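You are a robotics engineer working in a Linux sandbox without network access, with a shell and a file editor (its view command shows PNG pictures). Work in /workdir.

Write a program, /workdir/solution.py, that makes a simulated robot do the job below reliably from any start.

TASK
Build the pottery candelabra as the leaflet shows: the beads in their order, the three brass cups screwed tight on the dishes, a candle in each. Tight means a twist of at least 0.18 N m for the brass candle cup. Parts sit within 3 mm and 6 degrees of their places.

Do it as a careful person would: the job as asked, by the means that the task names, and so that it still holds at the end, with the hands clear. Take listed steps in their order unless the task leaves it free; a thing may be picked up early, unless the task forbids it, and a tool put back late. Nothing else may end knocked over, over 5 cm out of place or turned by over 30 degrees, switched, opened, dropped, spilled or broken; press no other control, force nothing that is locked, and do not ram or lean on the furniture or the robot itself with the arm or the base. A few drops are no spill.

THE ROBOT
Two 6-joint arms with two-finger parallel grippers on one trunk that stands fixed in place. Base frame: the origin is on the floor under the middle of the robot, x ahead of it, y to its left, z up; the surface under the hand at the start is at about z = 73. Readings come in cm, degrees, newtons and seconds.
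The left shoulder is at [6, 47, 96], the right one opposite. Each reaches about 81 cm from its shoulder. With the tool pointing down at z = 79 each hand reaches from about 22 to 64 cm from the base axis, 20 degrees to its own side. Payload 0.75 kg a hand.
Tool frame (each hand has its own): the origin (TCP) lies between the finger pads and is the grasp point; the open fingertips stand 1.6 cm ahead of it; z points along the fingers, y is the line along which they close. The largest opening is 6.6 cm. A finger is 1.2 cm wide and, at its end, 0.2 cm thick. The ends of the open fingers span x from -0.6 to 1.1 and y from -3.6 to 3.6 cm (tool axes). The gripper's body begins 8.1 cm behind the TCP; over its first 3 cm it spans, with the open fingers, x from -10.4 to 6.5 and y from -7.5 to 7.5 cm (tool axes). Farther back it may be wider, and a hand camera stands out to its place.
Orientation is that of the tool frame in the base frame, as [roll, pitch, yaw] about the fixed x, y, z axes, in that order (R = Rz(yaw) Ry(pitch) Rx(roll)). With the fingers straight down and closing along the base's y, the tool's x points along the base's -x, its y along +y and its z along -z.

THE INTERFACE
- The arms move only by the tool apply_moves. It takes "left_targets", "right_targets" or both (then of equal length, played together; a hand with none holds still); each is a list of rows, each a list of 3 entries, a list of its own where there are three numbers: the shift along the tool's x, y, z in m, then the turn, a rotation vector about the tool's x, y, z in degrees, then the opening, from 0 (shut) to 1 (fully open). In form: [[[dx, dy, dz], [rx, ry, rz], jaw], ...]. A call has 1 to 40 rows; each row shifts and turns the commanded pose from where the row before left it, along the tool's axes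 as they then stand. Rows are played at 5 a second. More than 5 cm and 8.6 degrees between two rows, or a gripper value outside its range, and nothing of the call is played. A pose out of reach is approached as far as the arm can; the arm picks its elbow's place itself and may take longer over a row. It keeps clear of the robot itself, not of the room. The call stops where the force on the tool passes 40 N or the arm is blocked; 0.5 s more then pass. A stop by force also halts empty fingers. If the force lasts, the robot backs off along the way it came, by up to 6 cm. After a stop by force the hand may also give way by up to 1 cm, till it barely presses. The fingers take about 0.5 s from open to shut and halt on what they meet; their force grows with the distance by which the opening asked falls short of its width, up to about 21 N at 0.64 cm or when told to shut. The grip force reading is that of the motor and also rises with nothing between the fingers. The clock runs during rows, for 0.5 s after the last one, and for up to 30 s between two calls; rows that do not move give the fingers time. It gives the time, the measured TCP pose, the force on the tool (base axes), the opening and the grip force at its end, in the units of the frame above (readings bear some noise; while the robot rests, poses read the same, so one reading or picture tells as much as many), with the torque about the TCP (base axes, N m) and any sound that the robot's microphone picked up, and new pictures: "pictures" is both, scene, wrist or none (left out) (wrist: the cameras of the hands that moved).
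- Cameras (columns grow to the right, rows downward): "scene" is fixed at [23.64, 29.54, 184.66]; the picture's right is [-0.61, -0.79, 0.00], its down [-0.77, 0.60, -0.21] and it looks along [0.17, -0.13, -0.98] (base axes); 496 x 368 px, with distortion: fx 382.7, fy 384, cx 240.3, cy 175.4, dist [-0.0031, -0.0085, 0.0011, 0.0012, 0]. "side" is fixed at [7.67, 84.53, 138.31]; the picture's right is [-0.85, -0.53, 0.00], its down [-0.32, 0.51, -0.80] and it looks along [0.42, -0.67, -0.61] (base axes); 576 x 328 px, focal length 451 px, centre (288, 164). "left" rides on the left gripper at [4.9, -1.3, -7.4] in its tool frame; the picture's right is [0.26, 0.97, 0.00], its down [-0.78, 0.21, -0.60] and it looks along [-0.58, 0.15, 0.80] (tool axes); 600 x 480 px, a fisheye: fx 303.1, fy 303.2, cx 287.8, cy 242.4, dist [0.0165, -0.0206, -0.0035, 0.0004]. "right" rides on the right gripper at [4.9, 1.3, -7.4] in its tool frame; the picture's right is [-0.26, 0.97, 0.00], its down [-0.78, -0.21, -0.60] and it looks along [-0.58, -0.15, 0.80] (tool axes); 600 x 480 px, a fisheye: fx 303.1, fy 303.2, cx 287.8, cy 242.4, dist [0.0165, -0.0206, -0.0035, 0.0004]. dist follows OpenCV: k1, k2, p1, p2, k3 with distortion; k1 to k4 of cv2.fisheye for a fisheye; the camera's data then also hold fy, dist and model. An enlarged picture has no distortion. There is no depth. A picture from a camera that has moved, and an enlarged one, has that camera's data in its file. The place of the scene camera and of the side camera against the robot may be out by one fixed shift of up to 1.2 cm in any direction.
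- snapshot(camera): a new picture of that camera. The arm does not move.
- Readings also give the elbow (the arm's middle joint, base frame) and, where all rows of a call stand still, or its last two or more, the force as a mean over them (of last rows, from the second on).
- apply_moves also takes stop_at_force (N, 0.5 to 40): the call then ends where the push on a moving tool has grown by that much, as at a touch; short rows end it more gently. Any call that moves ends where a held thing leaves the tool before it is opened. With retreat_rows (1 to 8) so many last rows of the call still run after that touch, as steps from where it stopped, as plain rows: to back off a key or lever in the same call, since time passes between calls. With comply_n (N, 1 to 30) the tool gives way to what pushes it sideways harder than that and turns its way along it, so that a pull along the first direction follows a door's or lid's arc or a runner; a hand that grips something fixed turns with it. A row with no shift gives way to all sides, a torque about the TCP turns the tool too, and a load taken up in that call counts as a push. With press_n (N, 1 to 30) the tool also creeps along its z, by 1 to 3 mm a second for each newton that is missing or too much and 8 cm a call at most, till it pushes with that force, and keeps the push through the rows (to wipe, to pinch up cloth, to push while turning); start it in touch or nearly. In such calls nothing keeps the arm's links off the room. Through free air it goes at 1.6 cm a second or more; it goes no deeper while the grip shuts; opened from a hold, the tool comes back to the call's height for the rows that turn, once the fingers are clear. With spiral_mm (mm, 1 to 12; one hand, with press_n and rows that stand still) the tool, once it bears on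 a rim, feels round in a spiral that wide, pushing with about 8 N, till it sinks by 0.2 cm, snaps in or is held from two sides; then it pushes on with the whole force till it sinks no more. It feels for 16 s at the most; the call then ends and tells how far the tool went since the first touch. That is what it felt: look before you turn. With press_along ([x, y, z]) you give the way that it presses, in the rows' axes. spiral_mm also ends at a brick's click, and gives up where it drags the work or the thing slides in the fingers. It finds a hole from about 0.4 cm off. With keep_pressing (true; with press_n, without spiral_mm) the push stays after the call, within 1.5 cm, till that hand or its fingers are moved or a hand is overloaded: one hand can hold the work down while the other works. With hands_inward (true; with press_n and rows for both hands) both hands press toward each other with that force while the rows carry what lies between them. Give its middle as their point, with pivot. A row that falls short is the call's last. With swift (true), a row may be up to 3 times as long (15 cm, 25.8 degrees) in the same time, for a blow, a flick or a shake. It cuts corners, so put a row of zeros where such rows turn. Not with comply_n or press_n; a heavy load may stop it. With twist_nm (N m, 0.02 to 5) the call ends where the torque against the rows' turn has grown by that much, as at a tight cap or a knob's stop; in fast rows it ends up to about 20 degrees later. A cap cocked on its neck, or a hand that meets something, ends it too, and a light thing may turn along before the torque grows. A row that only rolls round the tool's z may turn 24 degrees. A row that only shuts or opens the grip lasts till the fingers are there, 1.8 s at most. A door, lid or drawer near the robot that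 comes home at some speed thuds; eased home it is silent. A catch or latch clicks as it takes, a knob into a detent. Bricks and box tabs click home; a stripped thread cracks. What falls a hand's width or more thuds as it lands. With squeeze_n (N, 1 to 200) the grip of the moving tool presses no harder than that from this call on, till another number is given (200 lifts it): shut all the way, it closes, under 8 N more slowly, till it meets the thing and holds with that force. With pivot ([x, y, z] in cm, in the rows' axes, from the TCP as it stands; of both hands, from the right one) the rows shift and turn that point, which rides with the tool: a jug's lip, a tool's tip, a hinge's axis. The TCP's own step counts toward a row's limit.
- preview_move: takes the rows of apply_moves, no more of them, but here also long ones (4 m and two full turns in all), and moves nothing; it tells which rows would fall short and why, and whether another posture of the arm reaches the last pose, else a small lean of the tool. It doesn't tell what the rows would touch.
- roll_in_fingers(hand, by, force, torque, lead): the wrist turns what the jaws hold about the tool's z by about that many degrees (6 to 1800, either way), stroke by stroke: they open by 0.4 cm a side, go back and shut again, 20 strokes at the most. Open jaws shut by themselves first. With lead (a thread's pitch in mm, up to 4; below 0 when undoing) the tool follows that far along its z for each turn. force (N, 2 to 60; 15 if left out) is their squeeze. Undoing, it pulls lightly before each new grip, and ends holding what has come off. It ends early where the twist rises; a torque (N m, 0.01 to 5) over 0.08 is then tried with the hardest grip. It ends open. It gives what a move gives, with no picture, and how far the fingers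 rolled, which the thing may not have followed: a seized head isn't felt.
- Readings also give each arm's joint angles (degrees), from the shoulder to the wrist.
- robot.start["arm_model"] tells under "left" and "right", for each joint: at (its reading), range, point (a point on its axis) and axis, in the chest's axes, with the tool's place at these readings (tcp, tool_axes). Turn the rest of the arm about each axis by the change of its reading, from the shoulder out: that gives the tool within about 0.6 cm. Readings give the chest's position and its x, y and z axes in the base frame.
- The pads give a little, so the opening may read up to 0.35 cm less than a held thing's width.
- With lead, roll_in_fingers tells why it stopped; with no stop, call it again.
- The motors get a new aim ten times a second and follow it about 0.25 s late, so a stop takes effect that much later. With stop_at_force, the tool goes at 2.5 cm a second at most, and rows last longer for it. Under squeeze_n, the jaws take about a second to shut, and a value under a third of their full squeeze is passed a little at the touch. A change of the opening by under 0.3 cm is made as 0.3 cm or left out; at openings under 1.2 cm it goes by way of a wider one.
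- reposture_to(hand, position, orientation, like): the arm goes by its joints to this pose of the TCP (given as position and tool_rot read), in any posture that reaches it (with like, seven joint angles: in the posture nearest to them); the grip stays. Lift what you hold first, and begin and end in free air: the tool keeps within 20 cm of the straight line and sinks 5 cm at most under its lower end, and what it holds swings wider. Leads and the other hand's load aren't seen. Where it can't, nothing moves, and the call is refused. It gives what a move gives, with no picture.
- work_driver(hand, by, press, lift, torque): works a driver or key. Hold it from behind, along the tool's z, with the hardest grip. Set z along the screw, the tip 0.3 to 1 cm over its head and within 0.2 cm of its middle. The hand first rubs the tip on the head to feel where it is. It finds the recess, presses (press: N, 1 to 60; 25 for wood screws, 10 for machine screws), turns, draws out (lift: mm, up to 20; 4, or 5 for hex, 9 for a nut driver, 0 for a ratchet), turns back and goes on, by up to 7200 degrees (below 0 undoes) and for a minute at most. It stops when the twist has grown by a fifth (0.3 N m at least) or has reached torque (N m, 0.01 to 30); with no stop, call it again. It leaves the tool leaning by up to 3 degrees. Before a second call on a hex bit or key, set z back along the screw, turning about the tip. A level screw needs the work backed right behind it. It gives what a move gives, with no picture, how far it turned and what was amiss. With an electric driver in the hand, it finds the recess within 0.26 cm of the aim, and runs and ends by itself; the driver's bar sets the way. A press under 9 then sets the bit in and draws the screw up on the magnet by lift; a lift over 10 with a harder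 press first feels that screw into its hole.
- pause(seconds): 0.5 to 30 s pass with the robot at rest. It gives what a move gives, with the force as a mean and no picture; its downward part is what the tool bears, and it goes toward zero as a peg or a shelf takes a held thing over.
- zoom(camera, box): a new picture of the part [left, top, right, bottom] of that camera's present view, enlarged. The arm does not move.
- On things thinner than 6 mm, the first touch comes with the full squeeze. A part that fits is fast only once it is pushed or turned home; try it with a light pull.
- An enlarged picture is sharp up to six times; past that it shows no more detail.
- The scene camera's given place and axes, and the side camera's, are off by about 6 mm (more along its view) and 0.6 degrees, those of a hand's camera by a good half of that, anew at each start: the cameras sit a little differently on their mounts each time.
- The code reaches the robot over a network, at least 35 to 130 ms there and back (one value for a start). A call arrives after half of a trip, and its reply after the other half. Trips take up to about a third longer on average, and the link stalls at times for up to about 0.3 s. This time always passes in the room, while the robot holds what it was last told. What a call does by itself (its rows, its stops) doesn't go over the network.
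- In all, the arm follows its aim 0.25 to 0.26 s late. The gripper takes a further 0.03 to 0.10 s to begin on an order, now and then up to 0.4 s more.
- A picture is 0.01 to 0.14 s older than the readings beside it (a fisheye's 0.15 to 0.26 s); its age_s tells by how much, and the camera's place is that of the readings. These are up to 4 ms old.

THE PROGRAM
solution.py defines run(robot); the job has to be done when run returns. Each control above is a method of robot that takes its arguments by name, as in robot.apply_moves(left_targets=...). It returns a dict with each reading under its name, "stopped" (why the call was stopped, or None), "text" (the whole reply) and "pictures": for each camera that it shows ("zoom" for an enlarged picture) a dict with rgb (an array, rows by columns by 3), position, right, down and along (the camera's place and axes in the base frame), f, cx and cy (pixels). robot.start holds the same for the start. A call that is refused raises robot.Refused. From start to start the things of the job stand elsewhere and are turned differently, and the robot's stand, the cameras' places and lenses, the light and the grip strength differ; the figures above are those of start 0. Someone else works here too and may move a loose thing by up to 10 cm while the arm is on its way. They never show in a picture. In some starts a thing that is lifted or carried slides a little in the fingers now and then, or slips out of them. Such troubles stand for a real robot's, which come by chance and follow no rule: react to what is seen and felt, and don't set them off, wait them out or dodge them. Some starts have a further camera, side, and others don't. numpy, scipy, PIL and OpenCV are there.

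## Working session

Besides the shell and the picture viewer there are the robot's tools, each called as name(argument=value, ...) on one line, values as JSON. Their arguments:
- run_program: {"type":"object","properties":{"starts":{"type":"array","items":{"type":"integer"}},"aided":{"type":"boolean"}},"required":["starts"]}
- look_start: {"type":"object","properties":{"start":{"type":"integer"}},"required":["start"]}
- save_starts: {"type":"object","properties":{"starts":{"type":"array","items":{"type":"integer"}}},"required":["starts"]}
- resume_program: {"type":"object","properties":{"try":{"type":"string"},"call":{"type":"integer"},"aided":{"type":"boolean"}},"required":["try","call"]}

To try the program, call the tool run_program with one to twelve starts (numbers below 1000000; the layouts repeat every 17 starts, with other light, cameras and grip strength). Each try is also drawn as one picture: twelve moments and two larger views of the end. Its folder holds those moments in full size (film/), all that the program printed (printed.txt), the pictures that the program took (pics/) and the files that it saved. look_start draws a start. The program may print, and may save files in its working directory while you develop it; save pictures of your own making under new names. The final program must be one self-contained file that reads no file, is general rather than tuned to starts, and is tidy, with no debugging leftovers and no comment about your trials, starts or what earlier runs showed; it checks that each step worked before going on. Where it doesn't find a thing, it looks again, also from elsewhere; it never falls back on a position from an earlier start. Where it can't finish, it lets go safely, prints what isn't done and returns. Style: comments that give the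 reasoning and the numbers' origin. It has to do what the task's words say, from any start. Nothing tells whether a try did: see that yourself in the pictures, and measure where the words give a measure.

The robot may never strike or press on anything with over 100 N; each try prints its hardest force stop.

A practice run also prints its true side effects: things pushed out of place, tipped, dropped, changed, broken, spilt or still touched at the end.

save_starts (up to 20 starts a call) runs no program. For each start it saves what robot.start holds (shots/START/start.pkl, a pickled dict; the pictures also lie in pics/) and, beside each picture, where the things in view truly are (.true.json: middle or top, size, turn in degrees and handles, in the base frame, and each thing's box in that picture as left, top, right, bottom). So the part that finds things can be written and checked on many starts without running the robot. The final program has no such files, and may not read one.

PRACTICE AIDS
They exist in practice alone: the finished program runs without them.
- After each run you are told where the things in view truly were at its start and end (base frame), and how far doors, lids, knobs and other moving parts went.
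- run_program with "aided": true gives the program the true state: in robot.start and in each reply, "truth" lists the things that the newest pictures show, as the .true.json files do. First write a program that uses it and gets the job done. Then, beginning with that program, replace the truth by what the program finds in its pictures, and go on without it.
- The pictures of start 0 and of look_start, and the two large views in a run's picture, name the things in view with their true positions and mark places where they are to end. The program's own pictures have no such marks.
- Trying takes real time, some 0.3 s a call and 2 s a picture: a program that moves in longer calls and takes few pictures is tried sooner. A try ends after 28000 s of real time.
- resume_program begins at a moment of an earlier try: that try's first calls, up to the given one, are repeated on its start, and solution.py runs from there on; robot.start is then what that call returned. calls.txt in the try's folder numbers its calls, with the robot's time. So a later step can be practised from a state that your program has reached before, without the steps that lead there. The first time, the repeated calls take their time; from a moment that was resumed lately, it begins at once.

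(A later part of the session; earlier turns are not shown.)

```bash
cd /workdir && cat src/p7_plan.py; cat dev/hook.py
```

```text
# ------------------------------------------------------------------------------------- planning

# Where a part is gripped: the tool's x and z at which its middle sits, and how far up its own
# axis the grip is moved.  Flat parts sit near the fingertips, which then stay off the floor; a
# cup sits on the tool's axis, round which it is turned; a candle's foot stays free for the cup.
GRIPS = {'diamond': (0.3, 0.9, 0), 'ball': (0.3, 0.9, 0), 'barrel': (0.3, 0.9, 0),
         'disc': (0.3, 1.2, 0), 'dish': (0.3, 1.1, 0.25), 'cup': (0.05, 1.1, 0),
         'candle': (0.3, 1.1, 1.8)}
BEADS = ('diamond', 'ball', 'barrel', 'disc')          # these may go on either way up
LEANS = np.r_[0:50:5, 50:66:2, 70, 75:180:15]    # angles between the fingers and a part's axis
# The tilts at which a part can be let go on the table, each with its cost: a squat part rocks
# upright from 20 degrees (a cup tips at 40), a long one may also be laid on its side, and a dish
# that is stood on its rim falls onto its foot.
SET_DOWN = ({kind: ((0, 0), (20, 6)) for kind in SHAPES}
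            | {'cup': ((0, 0), (20, 6), (90, 20)), 'dish': ((0, 0), (20, 6), (70, 20))}
            | {kind: ((0, 0), (90, 20)) for kind in ('barrel', 'candle')})
LOOK = (5, 3)                        # a hand looks at its work from so far back and so far up
HOVER = 3.0                          # a part is first held this high over its rod
UPRIGHT_REACH = 53.5                 # from a shoulder, fingers down; 56.7 with nothing to spare


def gripped(kind, lean, stretched=False):
    """A part as it sits in the fingers, with its pose in the tool's frame.

    A stretched grip, nearer the fingers' ends and a candle's top, reaches 0.5 cm farther.
    """
    x, z, up = GRIPS[kind] + stretched * np.array([0, 0.25, 0.45 * (kind == 'candle')])
    R = leaning(0, lean).T
    return Thing(kind, np.array([x, 0, z]) - up * R[:, 2], R, 1.0)


def open_for(kind, room):
    """The fingers' opening that leaves this much room on each side of a part."""
    return min(2 * (SHAPES[kind].radius + room), FULL_OPENING)


def resting_height(shape, axis):
    """Height of a part's middle over the floor that it touches."""
    return -(shape.cloud @ frame(axis)[2]).min()


class Plan:
    """A pose at which an arm has a part in its fingers, and how awkward that is."""

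    def __init__(self, cost, arm, held, p, R, thing=None):
        self.cost, self.arm, self.held, self.p, self.R, self.thing = cost, arm, held, p, R, thing
        self.tightness = cost        # the share of the cost that comes from this pose alone

    @property
    def possible(self):
        return self.cost < NO_WAY / 2


def cheapest(plans):
    return min(plans, key=lambda plan: plan.cost, default=Plan(NO_WAY, None, None, None, None))


class Planner:
    """Chooses hands, grips and places."""

    def __init__(self, arms):
        self.arms, self.room = arms, None
        self.failures = []           # places at which a grip has come to nothing
        self.variety = 0.0           # grows with trouble, so that a new try is made another way
        self.random = np.random.default_rng(0)

    def failures_at(self, thing):
        return sum(norm(thing.p - p) < 3 for p in self.failures)

    def distances(self, points):
        """Level distances from each arm's shoulder, along a new first axis."""
        return np.array([norm((points - arm.shoulder)[..., :2]) for arm in self.arms])

    def pose(self, arm, held, point, axis, opening, stations, without=(), extra=None):
        """The best of all tool poses that have a held part at this point, along this axis."""
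        # One of them points straight away from the shoulder, for the longest reach.
        x, y, _ = (point - arm.shoulder) * [1, 1, 0] @ frame(axis)
        R = (frame(axis) @ about(2, np.degrees(np.arctan2(y, x)) + np.arange(0, 360, 10))
             @ swing(DOWN @ held.R[:, 2], UP) @ DOWN)
        p = point - R @ held.p
        cost = self.room.cost(arm, p, R, opening, stations, without)
        cost += self.variety * self.random.random(len(cost)) + (extra(p, R) if extra else 0)
        return Plan(cost.min(), arm, held, p[cost.argmin()], R[cost.argmin()])

    def mount(self, arm, held, index):
        """How to put a held part into its place on a rod."""
        base, lean = self.room.base, angle(held.R[:, 2], -UP)
        seat = base.seat(index, held.kind)
        rise = base.mouth(index, held.kind) + HOVER + held.shape.half - seat
        plan = self.pose(arm, held, base.p + base.R @ [ROD_X[index], 0, seat], base.R[:, 2],
                         open_for(held.kind, 0.6), [(0, 0), (0, rise), LOOK])
        if held.kind == 'cup':       # it has to run true when the last joint turns
            plan.cost += NO_WAY * (lean > 4 or norm(held.p[:2]) > 0.35)
        else:                        # from a leaning hand, the camera sees under the part
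            plan.cost += (max(30 - lean, 0) / 20) ** 2
        return plan

    def mounters(self, kind, index):
        """The arms that could mount a part of this kind with a good grip."""
        held = gripped(kind, 0 if kind == 'cup' else 35)
        return [arm for arm in self.arms if self.mount(arm, held, index).possible]

    def onward(self, arm, kind, index):
        """For each lean of the grip, the cost of all that follows it.

        Where a part can't be mounted at once it is set down and taken anew: upright, for which
        the camera under the hand allows a lean of 55, or else lying and turned another way.
        """
        costs = np.full(len(LEANS), NO_WAY)
        for tilt, cost in SET_DOWN[kind]:
            costs = np.minimum(costs, np.where(np.abs(LEANS - tilt) <= 55, 15 + cost, NO_WAY))
        if index is None:
            return costs
        if arm not in self.mounters(kind, index):          # a leaning hand reaches farther across
            costs += 10 + np.abs(LEANS - 40) / 8
        return np.minimum(costs, [self.mount(arm, gripped(kind, lean), index).cost for lean in LEANS])

    def grasp(self, things, index, current=None):
        """The best grip on one of these things of one kind, given the rod that it is for.

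        With `current`, a plan whose hand is already there, small changes are preferred.
        """
        plans = []
        for arm in self.arms if things else ():
            kind, onward = things[0].kind, self.onward(arm, things[0].kind, index)
            stay = current and arm is current.arm
            extra = (lambda p, R: norm((R - current.R).reshape(-1, 9))) if stay else None
            for thing in things:
                axes = [thing.R[:, 2]] + [-thing.R[:, 2]] * (kind in BEADS)
                more = (30 * max(0.6 - thing.score, 0) + 4 * (current is not None and not stay)
                        + arm.parked + 8 * self.failures_at(thing))
                # The farthest go first, while the stacks that the arm passes over are low.
                distance = self.distances(thing.p).min()
                more -= 0.8 * max(distance - 62, 0)
                for axis, (lean, later), stretched in product(axes, zip(LEANS, onward),
                                                              range(1 + (distance > 71))):
                    if later < NO_WAY / 2 and abs(angle(axis, UP) - lean) < 75:
                        plan = self.pose(arm, gripped(kind, lean, stretched), thing.p, axis,
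                                         open_for(kind, 1.0), [(0, 0), (2.5, 0), LOOK, (0, 4)],
                                         [thing], extra)
                        plan.cost, plan.thing = plan.cost + later + more + 3 * stretched, thing
                        plans.append(plan)
        return cheapest(plans)

    def blocker(self, things, index):
        """The part that should be moved aside before one of these things is gripped, if any."""
        room, plan = self.room, self.grasp(things, index)
        if plan.possible and plan.tightness < 10:
            return None
        everything, costs = room.things, {None: min(plan.cost, NO_WAY / 2) - 8}
        for other in everything:
            if other not in things and any(norm(other.p - thing.p) < 16 for thing in things):
                room.things = [thing for thing in everything if thing is not other]
                costs[other] = self.grasp(things, index).cost
        room.things = everything
        return min(costs, key=costs.get)

    def set_down(self, arm, index=None, shift=None):
        """Where to put the held part, to take it anew for a rod or to let the base pass."""
        room, held = self.room, arm.held
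        spots = np.mgrid[27:66:3, -45:46:3, 0:1].reshape(3, -1).T.astype(float)
        spots[:, 2] = room.floor(spots)
        free = room.gaps(spots + 2 * UP, 0)[:, 1:].min(1)
        if shift is not None:
            free = np.minimum(free, self.swept(spots, shift[None])[0])
        next_arms = self.arms if index is None else self.mounters(held.kind, index) or self.arms
        away = np.array([norm((spots - each.shoulder)[:, :2]) for each in next_arms])
        size = max(held.shape.radius, held.shape.half)
        cost = (np.maximum(np.abs(away.min(0) - 42) - 8, 0) + 0.4 * np.maximum(9 - free, 0) ** 2
                + 0.05 * norm(spots - arm.pose[0]) + 2 * (away.min(0) > 52) + 2 * (spots[:, 0] < 29)
                + NO_WAY * (free < size + 2) + NO_WAY * (np.abs(room.level_gaps(spots)[0]) < size + 1.5)
                + NO_WAY * (norm((spots - arm.shoulder)[:, :2]) > 72))
        plans = []
        for k in np.argsort(cost)[:100]:
            for tilt, more in SET_DOWN[held.kind]:
                for yaw in range(0, 360, 30) if tilt > 45 else (0,):
                    if cheapest(plans).cost > cost[k] + more + 2:
                        axis = (about(2, arm.bearing(spots[k]) + yaw) @ about(1, tilt))[:, 2]
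                        point = spots[k] + resting_height(held.shape, axis) * UP
                        plan = self.pose(arm, held, point, axis, open_for(held.kind, 0.8),
                                         [(0, 0), (0, 4), LOOK])
                        if tilt == 90 and plan.possible:   # it must then lie right for a new grip
                            plan.cost += min(self.pose(each, gripped(held.kind, 60), point, axis, 5,
                                                       [(0, 0), LOOK]).cost for each in next_arms)
                        plan.cost += cost[k] + more
                        plans = [cheapest(plans + [plan])]
        return cheapest(plans)

    def swept(self, points, shifts):
        """For each shift of the base, how near its plate comes to each point on the way."""
        base = self.room.base
        places = base.p + shifts[:, None, None] * np.linspace(0, 1, 12)[:, None]
        return off_plate((points[:, None] - places) @ about(2, base.yaw)).min(-1)

    def drag(self):
        """How to pull the base to where the cups can be screwed on from straight above.

        Returns the shift, the things in its way, and the grip on the middle rod.
        """
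        room, base = self.room, self.room.base
        shifts = np.mgrid[-28:1, -24:25, 0:1].reshape(3, -1).T.astype(float)
        shifts = shifts[shifts[:, 0] <= -0.03 * np.abs(shifts[:, 1])]    # never up onto the mat
        rim = np.mgrid[-15:16:2, -5.4:5.5:5.4, 0:1].reshape(3, -1).T @ about(2, base.yaw).T
        rim = base.p + shifts[:, None] + rim
        on_mat = (room.floor(rim) == MAT).mean(1)
        points = np.array([thing.p for thing in room.things]).reshape(-1, 3)
        gaps = self.swept(points, shifts) - [thing.shape.radius for thing in room.things]
        rods = base.rods() + shifts[:, None]
        nearer, farther = np.sort(self.distances(rods), 0)
        # Half on the mat it would rock on the mat's edge; near the stand a hand has no room.
        cost = (0.2 * norm(shifts) + 3 * (on_mat % 1 > 0) + 40 * on_mat * (1 - on_mat)
                + 5 * (gaps < 1.5).sum(1) + 0.5 * (gaps < 4).sum(1)
                + 0.5 * np.maximum(nearer.max(1) - UPRIGHT_REACH + 2, 0)
                + 0.5 * np.maximum(farther - 64, 0).sum(1)
                + 1.5 * np.maximum(STAND_X + 9 - rods[..., 0], 0).sum(1)
                + NO_WAY * (nearer.max(1) > UPRIGHT_REACH)
                + NO_WAY * (rods[..., 0].min(1) < min(STAND_X + 6, base.rods()[:, 0].min())))
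        # To reach a far part the arm lies low over the last 32 cm, where no rod should stand.
        for point, distances in zip(points, self.distances(points).T):
            if distances.min() > 64:
                back = unit((self.arms[distances.argmin()].shoulder - point) * [1, 1, 0])
                lane = point + np.clip((rods - point) @ back, 0, 32)[..., None] * back
                cost += np.maximum(11 - norm((rods - lane)[..., :2]).min(1), 0)
        for k in np.argsort(cost)[:40]:
            in_way = [thing for thing, gap in zip(room.things, gaps[k]) if gap < 1.5]
            plan = cheapest(self.pinch(arm, lean, shifts[k], in_way)
                            for arm in self.arms for lean in (30, 38, 46))
            if cost[k] < NO_WAY / 2 and plan.cost < 25:
                return shifts[k], in_way, plan
        return shifts[0], [], cheapest([])

    def pinch(self, arm, lean, shift, gone):
        """A grip on the middle rod, low down so that the base doesn't tip when it is pulled."""
        room, held = self.room, gripped('ball', lean)

        def on_the_way(p, R):
            return sum(room.cost(arm, p + share * shift, R, 3.0, [(0, 0), LOOK], gone + [room.base])
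                       for share in (0.33, 0.67, 1)) / 2
        return self.pose(arm, held, room.base.p + 2.2 * room.base.R[:, 2], room.base.R[:, 2], 3.0,
                         [(0, 0), LOOK], gone, on_the_way)

    def overview(self, arm, lean, roll):
        """A pose near this lean and roll from which the hand's camera sees the whole base."""
        middle = self.room.base.p + 3 * UP
        more, distance = np.mgrid[0:40:2, 25:38:3].reshape(2, -1)
        R = leaning(arm.bearing(middle), lean + more) @ about(2, roll)
        # The base then shows just clear of the fingers, 13 degrees inward from the tool's z.
        ahead = np.array([4.9, 0, -7.4]) + np.outer(distance, about(1, -13)[:, 2])
        p = middle - (R @ ahead[..., None])[..., 0]
        cost = self.room.cost(arm, p, R, FULL_OPENING, [(0, 0), (-2, 0)]) + 0.3 * more + 0.5 * distance
        return Plan(cost.min(), arm, None, p[cost.argmin()], R[cost.argmin()])

    def viewpoint(self, point, turn_away):
        """A pose from which a hand's camera sees a point from 16 cm, from a side that varies."""
        plans = []
        for arm, lean in product(self.arms, (30, 50)):
            ahead = Thing('ball', np.array([0.3, 0, 8.0]), leaning(0, lean).T, 1.0)
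            wanted = about(2, arm.bearing(point) + (0, 50, -50, 20)[turn_away % 4])[:, 0]
            plans.append(self.pose(arm, ahead, point, UP, FULL_OPENING, [(0, 0)], (),
                                   lambda p, R: -5 * unit(R[:, :, 2] * [1, 1, 0]) @ wanted))
            plans[-1].cost += 3 * arm.parked + 0.3 * lean
        return cheapest(plans)
import pickle as _pickle, time as _time, os as _os
np.set_printoptions(precision=2, suppress=True, linewidth=200)
_LOG = []; _N = [0]; _T = [0.0]; _F = []
def debug(*a):
    if not _F: _F.append(open('debug.txt', 'w') if _os.environ.get('DEVOUT') is None else __import__('sys').stdout)
    print('[%d %.0fs]' % (_N[0], _T[0]), *a, file=_F[0], flush=True)
def overlay(view, *fits):
    im = view.rgb[..., ::-1].copy(); im[view.mask > 0] = im[view.mask > 0] * 0.6 + 30
    for f in fits:
        for q, g in zip(getattr(f, 'pixels', []), getattr(f, 'found', [])):
            cv2.circle(im, (int(q[0] * 16), int(q[1] * 16)), 11, (0, 255, 0) if g > .35 else (255, 0, 255), -1, cv2.LINE_AA, 4)
    return im
def show(tag, view, *fits):
    if _os.environ.get('DEVOUT') is None: cv2.imwrite('ov_%04d_%s.jpg' % (_N[0], tag), overlay(view, *fits), [1, 92])
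def show_survey(S, room):
    if _os.environ.get('DEVOUT') is not None: return
    im = S.colour[..., ::-1].astype(np.uint8).copy()
    for m, c in ((S.mat, (255, 255, 0)), (S.cloth, (0, 255, 255)), (S.leaflet, (255, 0, 255))): cv2.drawContours(im, cv2.findContours(m, cv2.RETR_LIST, cv2.CHAIN_APPROX_NONE)[0], -1, c, 1)
    for t in room.things:
        r, c = S.shown_at(t.p - room.shift).astype(int); cv2.putText(im, '%s %.2f' % (t.kind[:4], t.score), (int(c) - 20, int(r) - 12), 0, .4, (255, 255, 255), 1, cv2.LINE_AA); cv2.circle(im, (int(c), int(r)), 2, (0, 255, 0), -1)
    cv2.imwrite('ov_%04d_survey.jpg' % _N[0], im, [1, 92])
class Log:
    def __init__(s, robot): s.r = robot; s.start = robot.start; s.Refused = robot.Refused; s.f = open('calls.pkl', 'wb'); _pickle.dump(dict(call='start', args={}, reply=s.strip(robot.start)), s.f)
    def strip(s, r):
        d = {a: b for a, b in r.items() if a != 'pictures'}
        d['pictures'] = {c: {a: b for a, b in p.items() if a != 'rgb'} for c, p in r.get('pictures', {}).items()}
        for c, p in r.get('pictures', {}).items():
            fn = 'im_%04d_%s.png' % (_N[0], c); cv2.imwrite(fn, p['rgb'][..., ::-1]); d['pictures'][c]['file'] = fn
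        return d
    def __getattr__(s, name):
        f = getattr(s.r, name)
        def g(**k):
            t = _time.time(); r = f(**k); _N[0] += 1; _T[0] = r.get('time_s', _T[0])
            _pickle.dump(dict(call=name, args=k, reply=s.strip(r), wall=_time.time() - t), s.f); s.f.flush()
            return r
        return g
import io as _io, base64 as _b64, zlib as _zlib
class _P(_pickle.Pickler):
    def persistent_id(s, o):
        if isinstance(o, Log): return ('robot', 0)
        if isinstance(o, type) and globals().get(o.__name__) is o: return ('class', o.__name__)
        if isinstance(o, Turned):
            for k, v in SHAPES.items():
                if v is o: return ('shape', k)
        if isinstance(o, (View, Fit)): return ('none', 0)
        if isinstance(o, np.ndarray) and o.nbytes > 1e6: return ('maps', np.packbits(o < 0))
def _maps(k):
    class S: pass
    S.regions = tuple(np.moveaxis(np.unpackbits(k).reshape(MAP_SIZE + (3,)), -1, 0))
    return Room(S, [], None).maps
def checkpoint(state):
    with open('state_%04d.pkl' % _N[0], 'wb') as f: _P(f).dump(state)
    debug('checkpoint')
def restore(blob, robot):
    class U(_pickle.Unpickler):
        def persistent_load(s, i): return {'robot': lambda k: robot, 'class': lambda k: globals()[k], 'shape': lambda k: SHAPES[k], 'none': lambda k: None, 'maps': _maps}[i[0]](i[1])
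    return U(_io.BytesIO(_zlib.decompress(_b64.b64decode(blob)))).load()
```

```bash
cd /workdir && sed -n 1,310p src/p8_job.py
```

```text
# -------------------------------------------------------------------------------------- the job

# The leaflet's steps 2 to 7: what goes on the first outer rod, the middle one and the other.
LEAFLET = (('diamond', 'ball', 'diamond'), ('ball', 'disc', 'ball'), ('disc', 'barrel', 'disc'),
           ('dish',) * 3, ('cup',) * 3, ('candle',) * 3)
# Leans and rolls from which an arm first sights the base; together they move every joint.
CALIBRATION = ((0, 0), (5, 70), (30, 20), (5, -70), (20, -20))
# The tilts of its axis at which a part may come to rest, on the flat or on the mat's edge.
TILTS = {'diamond': (0, 25, 50, 90), 'ball': (0, 45, 90), 'barrel': (0, 90), 'disc': (0, 22),
         'dish': (0, 22, 180), 'cup': (0, 90, 180), 'candle': (0, 90)}
STROKE = 140                         # the last joint turns a cup from minus to plus this angle
TIGHT = 0.18                         # N m, as the task asks
FIRM = 1.4 * TIGHT                   # what is aimed at, where the grip allows it
WRIST_FRICTION = 0.03                # N m that the last joint reads when it turns in free air


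def rests(kind, tilts, step):
    """Orientations of a part with its axis at these tilts, about `step` apart round the upright."""
    for tilt in tilts:
        span = 180 if tilt == 90 and kind in BEADS else 360
        count = int(span * np.sin(np.radians(tilt)) / step) + 1
        yield from about(2, np.arange(count) * span / count) @ about(1, tilt)


class Job:
    def __init__(self, robot):
        self.robot = robot
        self.arms = [Arm(robot, side) for side in ('left', 'right')]
        self.plan = Planner(self.arms)
        self.base = self.room = None
        self.surveyed = None         # the base's place in the survey, until a hand has seen it
        self.offsets = []            # where the hands found things, less where the survey saw them
        self.drags = 0
        self.doubted = set()         # the rods whose dish has to be looked for again
        self.unsure = True           # whether the table has to be surveyed before going on

    # ---- getting about

    def bring(self, arm, p, R, picture=True):
        arm.parked = False
        if not arm.aim_known:
            if arm.pose[0][2] < 95:                        # a jump begins and ends in free air
                arm.move(arm.pose[0] + 4 * UP, free=False)
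            arm.jump(arm.q)
        arm.glide(self.room.route(arm, p, R), picture=picture)

    def bring_to_look(self, plan):
        self.bring(plan.arm, plan.p - LOOK[0] * plan.R[:, 2] + LOOK[1] * UP, plan.R)

    def look_from(self, plan):
        """Bring a hand to a viewpoint, and return its arm."""
        if not plan.possible:
            raise Trouble('no hand can get a view of it')
        self.use(plan.arm)
        self.bring(plan.arm, plan.p, plan.R)
        return plan.arm

    def withdraw(self, arm, picture=False):
        """Draw the open fingers off a part, first along themselves."""
        p, R = arm.pose
        near, far = (p - 2.5 * R[:, 2], R), (p - LOOK[0] * R[:, 2] + LOOK[1] * UP, R)
        arm.glide(np.vstack([arm.line(arm.pose, near), arm.line(near, far)]), 1.5, picture=picture)

    def park(self, arm):
        """Fold an arm back over the robot's stand, clear of the work and of the scene camera."""
        if not arm.parked:
            p = np.array([11.0, -20.0 * arm.sign, 103.0])
            R = leaning(arm.bearing(p), 0)
            if self.room:
                self.bring(arm, p, R, picture=False)
            arm.jump(arm.inverse(p, R))
            arm.parked = True

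    def use(self, arm):
        """Make ready to work with this arm.  Tells whether it had to look at the base first."""
        self.park(self.arms[1 - self.arms.index(arm)])
        views = CALIBRATION[:self.surveyed is not None] if arm.calibrated else CALIBRATION
        for lean, roll in views:
            plan = self.plan.overview(arm, lean, roll)
            if plan.possible:
                arm.jaw = 1.0
                self.bring(arm, plan.p, plan.R)
                picture = arm.picture()
                if not arm.camera_known:
                    arm.find_camera([picture, self.robot.start['pictures'][arm.side]])
                self.base.sight(arm, arm.view(picture))
        if self.surveyed is not None:
            if not any(self.base.stacks):                  # the survey places a bare plate best
                self.align(self.base.p - self.surveyed)
            self.surveyed = None
            debug('offset', self.room.shift, 'base', self.base.p, turn_vector(self.base.R))  #DEV
        arm.calibrated = True
        return bool(views)

    # ---- looking

    def survey(self):
        """Find the base and the loose parts from overhead."""
        for arm in self.arms:
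            self.park(arm)
        survey = Survey(overhead_tiles(self.robot))
        found = survey.find_base()
        if not found:
            raise Trouble('the base does not show')
        (p, R), base = found, self.base
        shift = self.room.shift if self.room else np.zeros(3)
        if base is None:
            base = self.base = Base(self.arms, p, R)
        else:
            R = R @ about(2, 180 * (R[:, 0] @ base.R[:, 0] < 0))
            if norm((p + shift - base.p)[:2]) > 2 or angle(R[:, 0], base.R[:, 0]) > 6:
                base.p, base.R = p + shift, R
            base.loosen([1.5, 1.5, 0.5, 3.0, 3.0, 3.0])
        self.room = self.plan.room = Room(survey, survey.find_things(base.model(), p, R), base)
        self.room.slide(shift)
        self.surveyed, self.unsure = p, False
        debug('survey', p, ['%s %.0f %.0f %.2f%s' % (t.kind, *t.p[:2], t.score, 'L' * int(t.R[2, 2] < .5)) for t in self.room.things])  #DEV
        show_survey(survey, self.room)  #DEV

    def align(self, offset):
        """Move all that the survey saw to where the hands mostly find it, given one more offset."""
        self.offsets.append(offset)
        self.room.slide(np.median(self.offsets, axis=0) - self.room.shift)

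    def loose(self, kind):
        """The loose parts of this kind that a hand may reach: 78 cm from a shoulder at most."""
        return [thing for thing in self.room.things
                if thing.kind == kind and self.plan.distances(thing.p).min() < 78]

    def any_promising(self, kind):
        return any(self.plan.failures_at(thing) < 2 for thing in self.loose(kind))

    def look_around(self, kind):
        """Look for a part with the hands' cameras, which see behind what hides it from overhead."""
        base, room = self.base, self.room
        for side, bearing in ((0, -60), (1, 60), (0, -15), (1, 15), (0, 20), (1, -20)):
            arm = self.arms[side]
            self.use(arm)
            arm.jaw = 1.0
            self.bring(arm, arm.shoulder + about(2, bearing) @ [34, 0, 5], leaning(bearing, 0))
            try:
                survey = Survey([arm.view()], room.regions)
            except Trouble:
                continue
            survey.count_as_ground(base.model()[:1], base.p, base.R)
            things = survey.find_things(base.model()[1:], base.p, base.R)
            debug('look around', ['%s %.0f %.0f %.2f' % (t.kind, *t.p[:2], t.score) for t in things])  #DEV
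            found = [thing for thing in things if thing.kind == kind and thing.score > 0.5]
            room.things = found + [thing for thing in room.things
                                   if all(norm(thing.p - new.p) > 3 for new in found)]
            if self.any_promising(kind):
                return

    def locate(self, thing, view):
        """Find a loose part near its surveyed place, in whichever way it rests.

        Its true height follows from what it stands on.  Returns how much higher the arm sees
        it, which far from the base can be a centimetre either way.
        """
        base, model, fits = self.base, alone(thing.shape), []
        floors = self.room.floor(thing.p + 2 * CIRCLE)     # near the mat's edge it may be either
        if off_plate((thing.p - base.p) @ base.R) < 0:
            floors = [base.p[2]]
        view.cover(base.model()[1:], base.p, base.R)

        def attempt(place, p, R):
            weight = belief([2, 2, 0.3], 4 if abs(R[2, 2]) > 0.999 else 12)
            fit = Fit(view, model, (place, R), weight, (8, 5, 3, 2, 1.5, 1.5), (p, R))
            # The less usual rests need better proof.
            fits.append((fit.merit() * (1 if R[2, 2] > 0.999 else 0.95 if R[2, 2] > -0.5 else 0.85), fit))
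        heights = np.arange(min(floors) - 0.7, max(floors) + 1.0, 0.7)
        for height, R in product(heights, rests(thing.kind, TILTS[thing.kind], 28)):
            p = np.r_[thing.p[:2], height + resting_height(thing.shape, R[:, 2])]
            for place in search(view, model, p, R, 80):
                ray = place - view.eye
                attempt(view.eye + ray * np.clip((p - view.eye)[2] / ray[2], 0.8, 1.2), p, R)
        fit = max(fits, key=lambda pair: pair[0])[1]
        if thing.kind == 'ball':     # only its small hole shows its axis, which takes a finer search
            for R in rests('ball', range(18, 91, 18), 18):
                attempt(fit.p, fit.p, R)
            fit = max(fits, key=lambda pair: pair[0])[1]
        debug('locate', thing.kind, '%.2f' % fit.plain_share()[0], 'len %.0f' % fit.length, fit.p, fit.p - thing.p, 'axis', fit.R[:, 2], np.sort([f[0] for f in fits])[::-1][:6])  #DEV
        show('locate', view, fit)  #DEV
        self.fits = fits  #DEV
        if fit.plain_share()[0] < 0.53 or fit.length < 7:  # a part that is there gives over 0.6
            raise Trouble(f'the {thing.kind} is not where it was seen')
        if thing.score < 1:
            self.align(self.room.shift + fit.p - thing.p)
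        foot = fit.p[2] - resting_height(thing.shape, fit.R[:, 2])
        error = foot - np.clip(foot, min(floors), max(floors))
        thing.p, thing.R, thing.score = fit.p - error * UP, fit.R, 1.0
        return error

    def look_in_hand(self, arm):
        """See how the held part sits in the fingers.  Returns the view, with the part masked."""
        held, (p, R), view = arm.held, arm.pose, arm.view()
        if arm.opening < 2 * held.shape.radius - 0.8:
            arm.held = None
            raise Trouble(f'the {held.kind} has slipped out')
        # The fingers centre it between them, but it may slide on the pads and swing about them.
        model, (p0, R0) = alone(held.shape), (p + R @ (held.p * [1, 0, 1]), R @ held.R)
        weight, reaches = belief([0.4, 0.05, 0.4], [4, 8, 4], R), (10, 8, 5, 3, 2, 1.5, 1.5)
        fit = Fit(view, model, (p0, R0), weight, reaches, step=0.1)
        if fit.score < 0.7:
            tilts = [turn(R @ tilt) @ R0 for tilt in ((0, 0, 0), (0, 14, 0), (0, -14, 0), (0, 30, 0),
                                                      (0, -30, 0), (10, 0, 0), (-10, 0, 0))]
            other = max((Fit(view, model, (place, tilted), weight, reaches[1:], (p0, tilted), 0.1)
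                         for tilted in tilts for place in search(view, model, p0, tilted, 40)),
                        key=Fit.merit)
            if other.merit() > 1.06 * fit.merit():
                fit = other
        debug('in hand', held.kind, '%.2f' % fit.score, R.T @ (fit.p - p), R.T @ (fit.p - p0), 'turn', turn_vector(swing(held.R[:, 2], R.T @ fit.R[:, 2])), 'gap', arm.opening)  #DEV
        show('hand', view, fit)  #DEV
        if fit.score < 0.4:
            raise Trouble(f'the {held.kind} does not show in the fingers')
        held.p, held.R = R.T @ (fit.p - p), R.T @ fit.R
        view.cover(model, fit.p, fit.R)
        return view

    def fit_top(self, view, index, p, R):
        """Fit the top part of a stack, with the base seen at this pose.

        A part that is there scores over 0.5, and one that is missing under 0.45.
        """
        kind, axis = self.base.stacks[index][-1], R[:, 2]
        p = p + R @ self.base.top(index)
        fit = best(Fit(view, alone(SHAPES[kind]), (p + up * axis, R), belief([0.08, 0.08, 0.5], 3, R),
                       (6, 4, 3, 2, 1.5, 1.5), (p, R), 0.1) for up in (0, 0.45, 1.0))
        debug('top', kind, '%.2f' % fit.score, 'len %.0f' % fit.length, R.T @ (fit.p - p), 'tilt %.1f' % angle(fit.R[:, 2], axis))  #DEV
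        show('top', view, fit)  #DEV
        return fit, (fit.p - p) @ axis, axis

    def look_at_top(self, arm, index):
        """Returns the fit of a stack's top part, its height over its seat, and the rod's axis."""
        base, view = self.base, arm.view()
        clear = view.mask.copy()
        view.cover(alone(SHAPES[base.stacks[index][-1]]), base.p + base.R @ base.top(index), base.R,
                   grow=10)
        seen = base.sight(arm, view)
        view.mask = clear
        return self.fit_top(view, index, *seen)

    # ---- handling

    def close_on(self, arm, width, name):
        arm.grip(0)
        debug('gap', arm.opening, arm.reply[arm.side + '_grasp_force'])  #DEV
        if not -0.6 < arm.opening - width < 0.3:           # the pads give by up to 0.35 cm
            arm.grip(width + 1.5)
            raise Trouble(f'the fingers did not get hold of the {name}')

    def fetch(self, things, index):
        """Pick up the handiest of these things, and return the arm that holds it."""
        looked = None
        for _ in range(7):
            plan = self.plan.grasp(things, index, looked)
            if not plan.possible:
                # One at the very end of the reach may be a little nearer than the survey has it.
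                unseen = [thing for thing in things if thing.score < 1]
                if not unseen:
                    raise Trouble('no hand can get at one' if things else 'there is none to be seen')
                self.locate(unseen[0], self.look_from(self.plan.viewpoint(unseen[0].p, 0)).view())
                continue
            arm, thing = plan.arm, plan.thing
            debug('grasp', arm.side, thing.kind, thing.p, 'cost %.1f' % plan.cost, 'lean %.0f' % angle(plan.held.R[:, 2], -UP), arm.inverse(plan.p, plan.R))  #DEV
            if looked and looked.arm is arm and norm(turn_vector(plan.R @ looked.R.T)) < 25:
                break
            if not self.use(arm):
                arm.jaw = 1.0
                self.bring_to_look(plan)
                self.plan.failures.append(thing.p)
                error = self.locate(thing, arm.view()) * UP
                self.plan.failures.pop()
                looked, things = plan, [thing]
        else:
            raise Trouble(f'no grip on the {thing.kind} will do')
        self.plan.failures.append(thing.p)
        # A second look from just short of the grip takes out the arm's error at this posture.
        arm.jaw = open_for(thing.kind, 1.0) / FULL_OPENING
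        arm.move(plan.p + error - 2.5 * plan.R[:, 2], plan.R, picture=True)
        view = arm.view()
        fit = Fit(view, alone(thing.shape), (thing.p + error, thing.R), belief(0.3, 3), step=0.1)
        debug('near %.2f' % fit.score, fit.p - thing.p - error)  #DEV
        show('near', view, fit)  #DEV
        if fit.score < 0.45:
            raise Trouble(f'the {thing.kind} is no longer where it was')
        thing.p, thing.R = fit.p, fit.R
        arm.move(thing.p - arm.pose[1] @ (plan.held.p + 1.9 * UP), pace=1)
        for short in (1.0, 0.0):
            axis = arm.pose[1][:, 2]
            arm.settle(plan.held.p, thing.p, axis, 0.2)
            arm.steer(plan.held.p, thing.p, axis, arm.miss(plan.held.p, thing.p) @ axis - short,
                      free=short > 0)
        p, R = arm.pose
        debug('at grasp', R.T @ (thing.p - p) - plan.held.p)  #DEV
        if norm(arm.miss(plan.held.p, thing.p)) > 0.8:
            raise Trouble(f'the hand does not get to the {thing.kind}')
        self.close_on(arm, 2 * thing.shape.radius, thing.kind)
        self.room.things.remove(thing)
        upside_down = plan.held.R[:, 2] @ R.T @ thing.R[:, 2] < 0
        arm.held = Thing(thing.kind, R.T @ (thing.p - p),
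                         R.T @ thing.R @ about(0, 180 * upside_down), 1.0)
        arm.move(p + 4 * UP, picture=True)
        self.look_in_hand(arm)
        self.plan.failures.pop()
        return arm

    def set_down(self, arm, index=None, shift=None):
        """Put the held part on a free spot."""
        plan, held = self.plan.set_down(arm, index, shift), arm.held
```

```bash
cd /workdir && sed -n 311,620p src/p8_job.py
```

```text
        if not plan.possible:
            raise Trouble(f'there is no place to put the {held.kind} down')
        point, axis = plan.p + plan.R @ held.p, plan.R @ held.R[:, 2]
        debug('set down', arm.side, held.kind, point, axis, 'cost %.1f' % plan.cost)  #DEV
        self.bring(arm, plan.p + 3 * UP, plan.R)
        self.look_in_hand(arm)
        R = swing(plan.R @ held.R[:, 2], axis) @ plan.R
        # The floor's height is known to some 0.3 cm; the soft joints take up the excess.
        arm.move(point - R @ held.p - 0.3 * UP, R, pace=0.6, free=False)
        p, R = arm.pose
        arm.release(open_for(held.kind, 0.8))
        self.room.things.append(Thing(held.kind, p + R @ held.p, R @ held.R, 1.0))
        self.unsure |= 45 < angle(axis, UP) < 85           # it falls over to one side
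        self.withdraw(arm)

    def drag(self, plan, shift):
        """Pull the base along the table by its middle rod: it is too heavy to lift."""
        arm, base = plan.arm, self.base
        arm.jaw = 3.0 / FULL_OPENING
        self.bring_to_look(plan)
        p, _ = base.sight(arm, arm.view())
        goal = plan.p + p - base.p
        arm.move(goal - 2.5 * plan.R[:, 2], plan.R)
        arm.move(goal, plan.R, pace=1, free=False)
        self.close_on(arm, 2 * ROD_RADIUS, 'middle rod')
        # The hand sinks with the plate as that comes off the mat.
        under = base.p + np.mgrid[-13:14:2, -4:5, 0:1].reshape(3, -1).T @ about(2, base.yaw).T
        way = np.outer(np.linspace(0, 1, 30), shift)
        way[:, 2] = self.room.floor(under + way[:, None]).mean(1) - self.room.floor(under).mean()
        p, R = arm.pose
        self.unsure, self.drags = True, self.drags + 1
        arm.glide(arm.inverse(p + way, np.broadcast_to(R, (30, 3, 3))), 0.8, free=False)
        # Against the plate's friction the soft joints trail by up to 4 cm, so the aim goes on
        # ahead.  The plate then comes in jerks of some 2 cm, so half of that is near enough.
        goal = ahead = p + way[-1]
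        for _ in range(7):
            left = (goal - arm.pose[0]) * [1, 1, 0]
            debug('  drag left', left, 'lead', ahead - goal, arm.reply[arm.side + '_wrist_force'])  #DEV
            path, ahead = arm.line((ahead, R), (ahead + unit(left), R)), ahead + unit(left)
            if (left @ unit(shift) < 1.1 or arm.spare(ahead, R) < 0
                    or self.room.stand_gap(arm, path).min() < 0):
                break
            arm.glide(path, 0.8, free=False)
        base.p = base.p + arm.pose[0] - p
        arm.release(3.0)
        self.withdraw(arm)

    def present(self, arm, index):
        """Hold a part just over its place.  Returns the base's pose as the hand then sees it,
        or None if that can't be done with this grip."""
        base, held = self.base, arm.held
        middle = np.array([ROD_X[index], 0, base.mouth(index, held.kind) + held.shape.half])
        for _ in range(4):
            plan, planned = self.plan.mount(arm, held, index), held.R[:, 2]
            debug('mount cost %.1f' % plan.cost, 'lean %.0f' % angle(arm.held.R[:, 2], -UP), arm.inverse(plan.p, plan.R))  #DEV
            if not plan.possible:
                return None
            R = self.wound_back(arm, plan.p, plan.R) if held.kind == 'cup' else plan.R
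            seen = base.p, base.R
            for height, go in ((HOVER, partial(self.bring, arm)),
                               (1.3, partial(arm.move, pace=1, picture=True)),
                               (0.9, partial(arm.move, pace=1))):
                R = swing(R @ held.R[:, 2], seen[1][:, 2]) @ R
                go(seen[0] + seen[1] @ (middle + height * UP) - R @ held.p, R)
                if height < 1:
                    return seen
                view = self.look_in_hand(arm)
                seen = base.sight(arm, view)
                # A dish sits just under the rod's tip, so it alone can have been knocked off.
                if (held.kind == 'cup' and index not in self.doubted
                        and self.fit_top(view, index, *seen)[0].score < 0.45):
                    self.doubted.add(index)
                    raise Trouble('the dish does not show under the cup')
                if angle(planned, held.R[:, 2]) > 3:       # it has swung in the fingers
                    break
        raise Trouble(f'the {held.kind} does not stay put in the fingers')

    def mount(self, arm, index):
        """Put the held part on its rod, or a candle into its cup, and let go of it.

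        Returns False, with the part still in the hand, if it has to be gripped another way.
        """
        base, held = self.base, arm.held
        kind, half = held.kind, held.shape.half
        try:
            for _ in range(3):
                seen = self.present(arm, index)
                if not seen:
                    return False
                axis, foot = seen[1][:, 2], held.p - half * held.R[:, 2]
                mouth = seen[0] + seen[1] @ [ROD_X[index], 0, base.mouth(index, kind)]
                # The chamfers end 0.22 cm down; a cup goes 0.4 cm before its thread bears.
                entered = arm.thread(foot, mouth, axis, 0.31 if kind == 'cup' else 0.5)
                debug('entered', entered)  #DEV
                base.loosen([0.3, 0.3, 0.03, 0.2, 0.2, 1.5])
                if entered:
                    break
                arm.move(arm.pose[0] + 2 * axis, pace=1)
            else:
                raise Trouble(f'the {kind} does not go on')
            # A cup is pressed onto its thread and a candle home; the others drop the last 0.2 cm.
            seat = base.seat(index, kind) - half - base.mouth(index, kind)
            end = {'cup': -0.65, 'candle': seat - 0.45}.get(kind, seat + 0.2)
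            arm.move(arm.pose[0] + (arm.miss(foot, mouth) @ axis + end) * axis, pace=0.8, free=False)
            debug('down', seen[1].T @ -arm.miss(foot, mouth), '%.2f' % seat, arm.reply[arm.side + '_wrist_force'])  #DEV
            if kind == 'cup':
                self.stroke(arm)
            else:
                arm.release(open_for(kind, 0.6))
                self.withdraw(arm, picture=True)
            return True
        finally:
            # One that has slipped out over the rod may be in its place all the same.
            if arm.held is None and norm((arm.pose[0] - base.rods()[index])[:2]) < 9:
                base.stacks[index].append(kind)

    # ---- the cups

    @staticmethod
    def wound_back(arm, p, R):
        """The tool's axes with the last joint turned back to the beginning of a stroke."""
        return arm.forward(np.r_[arm.inverse(p, R)[:5], -STROKE * arm.sign])[1]

    def stroke(self, arm):
        """Turn the held cup on by one stroke and let go.  Returns the twist that it reached."""
        q6 = arm.q[5]  #DEV
        twists = [arm.roll(STROKE - arm.sign * arm.q[5], 12, twist_nm=0.12)]
        debug('stroke %.2f' % twists[0], 'turned %.1f' % (arm.sign * (arm.q[5] - q6)), arm.pose[0], arm.reply[arm.side + '_wrist_force'], arm.opening)  #DEV
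        reached = 0.0
        if arm.reply['stopped'] or twists[0] > 0.15:
            # At its seat it is turned on in small steps.  The fingers slip on it from 0.2 to
            # 0.35 N m and would walk off it in a long slide, hence no more than 40 degrees.
            # One reading scatters by 0.035 N m, so three are averaged.
            while len(twists) < 17 and arm.sign * arm.q[5] < HIGHEST[5] - 3 and reached < FIRM:
                twists.append(arm.roll(2.5, 3))
                if len(twists) > 3:
                    reached = max(reached, np.mean(twists[-3:]) - WRIST_FRICTION)
            debug('  steps', np.array(twists), 'reached %.3f' % reached)  #DEV
        # The fingers open under load: to take the strain off first might twist the cup back.
        arm.held = None
        arm.grip(open_for('cup', 0.5))
        return reached

    def tighten(self, index):
        """Screw down the cup that sits on a rod, stroke by stroke, until it is tight."""
        base, held = self.base, gripped('cup', 0)
        stack = base.stacks[index]
        stack.pop()
        plans = [self.plan.mount(arm, held, index) for arm in self.arms]
        stack.append('cup')
        plan = min(plans, key=lambda plan: plan.cost + 100 * plan.arm.parked)
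        arm = plan.arm
        if not plan.possible:
            raise Trouble('no hand can get at the cup from above')
        if norm(arm.pose[0] - plan.p) > 2:
            self.use(arm)
            arm.jaw = open_for('cup', 1.0) / FULL_OPENING
            p = base.p + base.R @ (base.top(index) + 5 * UP)
            self.bring(arm, p, self.wound_back(arm, p, plan.R), picture=False)
        for _ in range(10):
            arm.roll(-STROKE - arm.sign * arm.q[5], 24)
            arm.follow([], picture=True, free=False)
            fit, high, axis = self.look_at_top(arm, index)
            if fit.score < 0.45:
                return False
            R = swing(arm.pose[1][:, 2], -axis) @ arm.pose[1]
            arm.move(fit.p - R @ held.p, R, pace=0.8)
            arm.settle(held.p, fit.p, axis, 0.07)
            self.close_on(arm, 2 * held.shape.radius, 'cup')
            arm.move(arm.pose[0] - 0.1 * axis, pace=1, free=False)
            twist = self.stroke(arm)
            base.loosen([0.1, 0.1, 0.02, 0.1, 0.1, 2.0])
            if twist > TIGHT + 0.025:
                self.withdraw(arm, picture=True)
                return True
        raise Trouble('the cup does not come tight')

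    # ---- the steps; each tells whether it is done, and is repeated until it is

    def place_base(self):
        """Bring the base to where it stands firm and every rod can be reached from above."""
        if self.surveyed is not None:
            self.use(min(self.arms, key=lambda arm: norm(arm.shoulder - self.base.p)))
        near = self.plan.distances(self.base.rods()).min(0).max() < UPRIGHT_REACH + 1.5
        # It turns as it is pulled, and may end up on the mat's edge after all.
        if near and self.drags >= (1 if angle(self.base.R[:, 2], UP) < 1.5 else 2):
            return True
        shift, in_way, plan = self.plan.drag()
        debug('drag', shift, [t.kind for t in in_way], plan.arm and plan.arm.side, 'cost %.1f' % plan.cost)  #DEV
        if near and (norm(shift) < 2 or not plan.possible):
            return True
        if not plan.possible:
            raise Trouble('no hand can pull it to a better place')
        if in_way:
            self.set_down(self.fetch(in_way[:1], None), shift=shift)
        elif not self.use(plan.arm):
            self.drag(plan, shift)
        return False

    def add(self, index, level):
        """Do one of the leaflet's steps on one rod."""
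        kind, stack = LEAFLET[level][index], self.base.stacks[index]
        recheck = kind == 'cup' and len(stack) == level and index in self.doubted
        if (recheck or len(stack) < level) and not self.add(index, level - 1):
            return False
        if len(stack) == level:
            if not self.any_promising(kind):
                self.look_around(kind)
            things = self.loose(kind)
            blocker = self.plan.blocker(things, index)
            if blocker:
                debug('blocker', blocker.kind)  #DEV
                self.set_down(self.fetch([blocker], None))
                return False
            arm = self.fetch(things, index)
            if not self.mount(arm, index):
                self.set_down(arm, index)
                return False
        if kind == 'cup' and not self.tighten(index) or not self.sits(index):
            stack.pop()
            raise Trouble(f'the {kind} is not on its rod')
        return True

    def sits(self, index):
        """Whether the top part of a stack is really there, looking from several sides if need be."""
        base = self.base
        kind = base.stacks[index][-1]
        point = base.p + base.R @ base.top(index)
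        arms = [arm for arm in self.arms if not arm.parked and norm(arm.pose[0] - point) < 12]
        misses = 0
        for attempt in range(5):
            if attempt or not arms:
                arms = [self.look_from(self.plan.viewpoint(point, attempt))]
            try:
                fit, high, _ = self.look_at_top(arms[0], index)
            except Trouble:                                # too little of the base showed
                continue
            if fit.score > 0.5:
                if high > 0.45:      # 0.3 cm is allowed, and the fit scatters by 0.15
                    print(f'The {kind} on rod {index + 1} seems to sit {high:.1f} cm high.')
                return True
            misses += 1
        if misses < 3:
            raise Trouble('the base is not where it was expected')
        return False

    def recover(self):
        """After trouble: put down what is held, get the hands clear and look at the table anew."""
        for arm in self.arms:
            if arm.held:
                arm.grip(0)
            if arm.held and arm.opening > 2 * arm.held.shape.radius - 0.8:
                self.set_down(arm)
            elif not arm.parked and arm.jaw < 0.1:
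                arm.release(max(arm.opening + 1, 3))
        self.survey()

    def insist(self, task, step, *arguments):
        """Repeat a step until it is done, recovering from trouble in between."""
        debug('=====', task)  #DEV
        self.plan.variety, self.plan.failures, reason = 0.0, [], 'it takes too many moves'
        for _ in range(12):
            try:
                if self.unsure:
                    self.recover()
                if step(*arguments):
                    return
            except (Trouble, self.robot.Refused) as trouble:
                debug('TROUBLE', trouble)  #DEV
                self.unsure, reason = True, trouble
                self.plan.variety += 1.5
        raise Trouble(f'could not {task}: {reason}')

    def finish(self):
        """Let go safely and take the hands away."""
        for arm in self.arms:
            for _ in range(3):
                try:
                    if arm.held:
                        self.set_down(arm)
                    if arm.jaw < 0.1:
                        arm.release(arm.opening + 1.5)
                    self.park(arm)
                except (Trouble, self.robot.Refused) as trouble:
                    print(f'The {arm.side} hand was held up: {trouble}.')


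def run(robot):
    robot = Log(robot)  #DEV
    job = Job(robot)
    try:
        job.insist('bring the base within reach', job.place_base)
        for level, kinds in enumerate(LEAFLET):
            for index in (0, 2, 1):
                job.insist(f'put a {kinds[index]} on rod {index + 1}', job.add, index, level)
                checkpoint(job)  #DEV
        for index in (0, 2):         # the hands have passed these since they were last seen
            job.insist(f'keep the candle on rod {index + 1}', job.add, index, len(LEAFLET) - 1)
        print('The candelabra is built.')
    except Trouble as trouble:
        print(f'Not finished: {trouble}.  The steps after that are not done either.')
    job.finish()
```

```bash
cd /workdir && for s in 208 209 211 212 222 223 233 235 238; do echo "== $s"; grep -E "TROUBLE|reached|entered False|blocker" runs/025_start$s/debug.txt | cut -c1-170; cat runs/025_start$s/printed.txt | tail -5; done; ls runs/025_start210 | head -40
```

```text
== 208
[53 124s] TROUBLE stopped in row 8 (left hand): the held thing left the tool
[160 348s] blocker candle
[400 834s]   steps [-0.21  0.23  0.21  0.26  0.3   0.29] reached 0.252
[468 984s]   steps [-0.18  0.24  0.32  0.31] reached 0.259
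[553 1168s]   steps [-0.19  0.21  0.23  0.23  0.29  0.28  0.26  0.23  0.2   0.19  0.19  0.24  0.17  0.19  0.24  0.31  0.3 ] reached 0.255
[579 1217s] entered False
The candelabra is built.
== 209
[48 96s] TROUBLE the dish is no longer where it was
[403 814s]   steps [-0.25  0.34  0.29  0.29] reached 0.277
[429 865s] entered False
[480 959s]   steps [-0.16  0.22  0.25  0.29  0.25  0.29  0.29  0.32] reached 0.270
[550 1108s]   steps [-0.15  0.2   0.18  0.2   0.3   0.33  0.32] reached 0.288
The candelabra is built.
== 211
[138 290s] blocker candle
[309 618s] TROUBLE the dish is not where it was seen
[418 830s]   steps [-0.22  0.16  0.24  0.28  0.24  0.25  0.22  0.26  0.3   0.29  0.13  0.2   0.27  0.2   0.11  0.22  0.12] reached 0.252
[471 946s]   steps [-0.16  0.21  0.18  0.23  0.25  0.27  0.34] reached 0.258
[539 1070s]   steps [-0.15  0.28  0.26  0.24  0.25  0.18  0.17  0.13  0.15  0.23  0.28  0.28  0.23  0.25  0.23  0.22  0.31] reached 0.234
The candelabra is built.
== 212
[384 765s]   steps [-0.16  0.17  0.2   0.25  0.26  0.34  0.28] reached 0.260
[457 926s]   steps [-0.14  0.21  0.18  0.23  0.25  0.25  0.27  0.3   0.32] reached 0.266
[527 1084s]   steps [-0.2   0.2   0.26  0.29  0.36] reached 0.273
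The candelabra is built.
== 222
[362 727s]   steps [-0.18  0.18  0.16  0.19  0.23  0.22  0.25  0.26  0.11  0.21  0.23  0.24  0.26  0.23  0.19  0.15  0.23] reached 0.217
[426 860s]   steps [-0.15  0.17  0.2   0.18  0.25  0.23  0.22  0.19  0.21  0.28  0.28  0.27  0.32] reached 0.257
[484 980s]   steps [-0.18  0.2   0.25  0.28  0.25  0.23  0.23  0.2   0.26  0.3   0.32] reached 0.265
The candelabra is built.
== 223
[118 247s] entered False
[311 615s] blocker candle
[332 665s] TROUBLE stopped in row 5 (left hand): the held thing left the tool
[420 854s]   steps [-0.14  0.17  0.22  0.22  0.26  0.27  0.3   0.29] reached 0.258
[476 969s]   steps [-0.22  0.26  0.16  0.32  0.35  0.37] reached 0.317
[525 1082s]   steps [-0.22  0.27  0.3   0.31] reached 0.263
The candelabra is built.
== 233
[167 338s] blocker candle
[233 473s] TROUBLE stopped in row 9 (right hand): the held thing left the tool
[294 586s] TROUBLE the barrel is no longer where it was
[458 934s]   steps [-0.17  0.25  0.25  0.29  0.27  0.31] reached 0.260
[529 1084s]   steps [-0.19  0.23  0.25  0.28  0.26  0.06  0.23  0.19  0.33  0.26  0.41] reached 0.306
[603 1256s]   steps [-0.17  0.2   0.23  0.26  0.3   0.32] reached 0.266
The candelabra is built.
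== 235
[67 131s] blocker candle
[374 755s]   steps [-0.16  0.18  0.27  0.33  0.3 ] reached 0.269
[412 834s] entered False
[427 854s] entered False
[472 944s]   steps [-0.18  0.25  0.28  0.3   0.28] reached 0.256
[544 1107s]   steps [-0.23  0.24  0.25  0.26  0.31  0.33] reached 0.270
The candelabra is built.
== 238
[262 542s] TROUBLE the dish is no longer where it was
[372 769s]   steps [-0.12  0.13  0.18  0.22  0.27  0.25  0.25  0.26  0.34] reached 0.252
[410 849s] entered False
[466 970s]   steps [-0.24  0.27  0.19  0.22  0.24  0.26  0.27  0.32] reached 0.253
[542 1130s]   steps [-0.18  0.2   0.2   0.23  0.25  0.18  0.24  0.22  0.28  0.3   0.31] reached 0.264
The candelabra is built.
calls.pkl
debug.txt
im_0000_left.png
im_0000_right.png
im_0000_scene.png
im_0000_side.png
im_0003_zoom.png
im_0004_zoom.png
im_0005_zoom.png
im_0006_zoom.png
im_0007_zoom.png
im_0008_zoom.png
im_0009_zoom.png
im_0010_zoom.png
im_0011_zoom.png
im_0012_left.png
im_0013_left.png
im_0014_left.png
im_0015_left.png
im_0016_left.png
im_0017_left.png
ov_0011_survey.jpg
ov_0012_base.jpg
ov_0013_base.jpg
ov_0014_base.jpg
ov_0015_base.jpg
ov_0016_base.jpg
pics
printed.txt
solution.py
```

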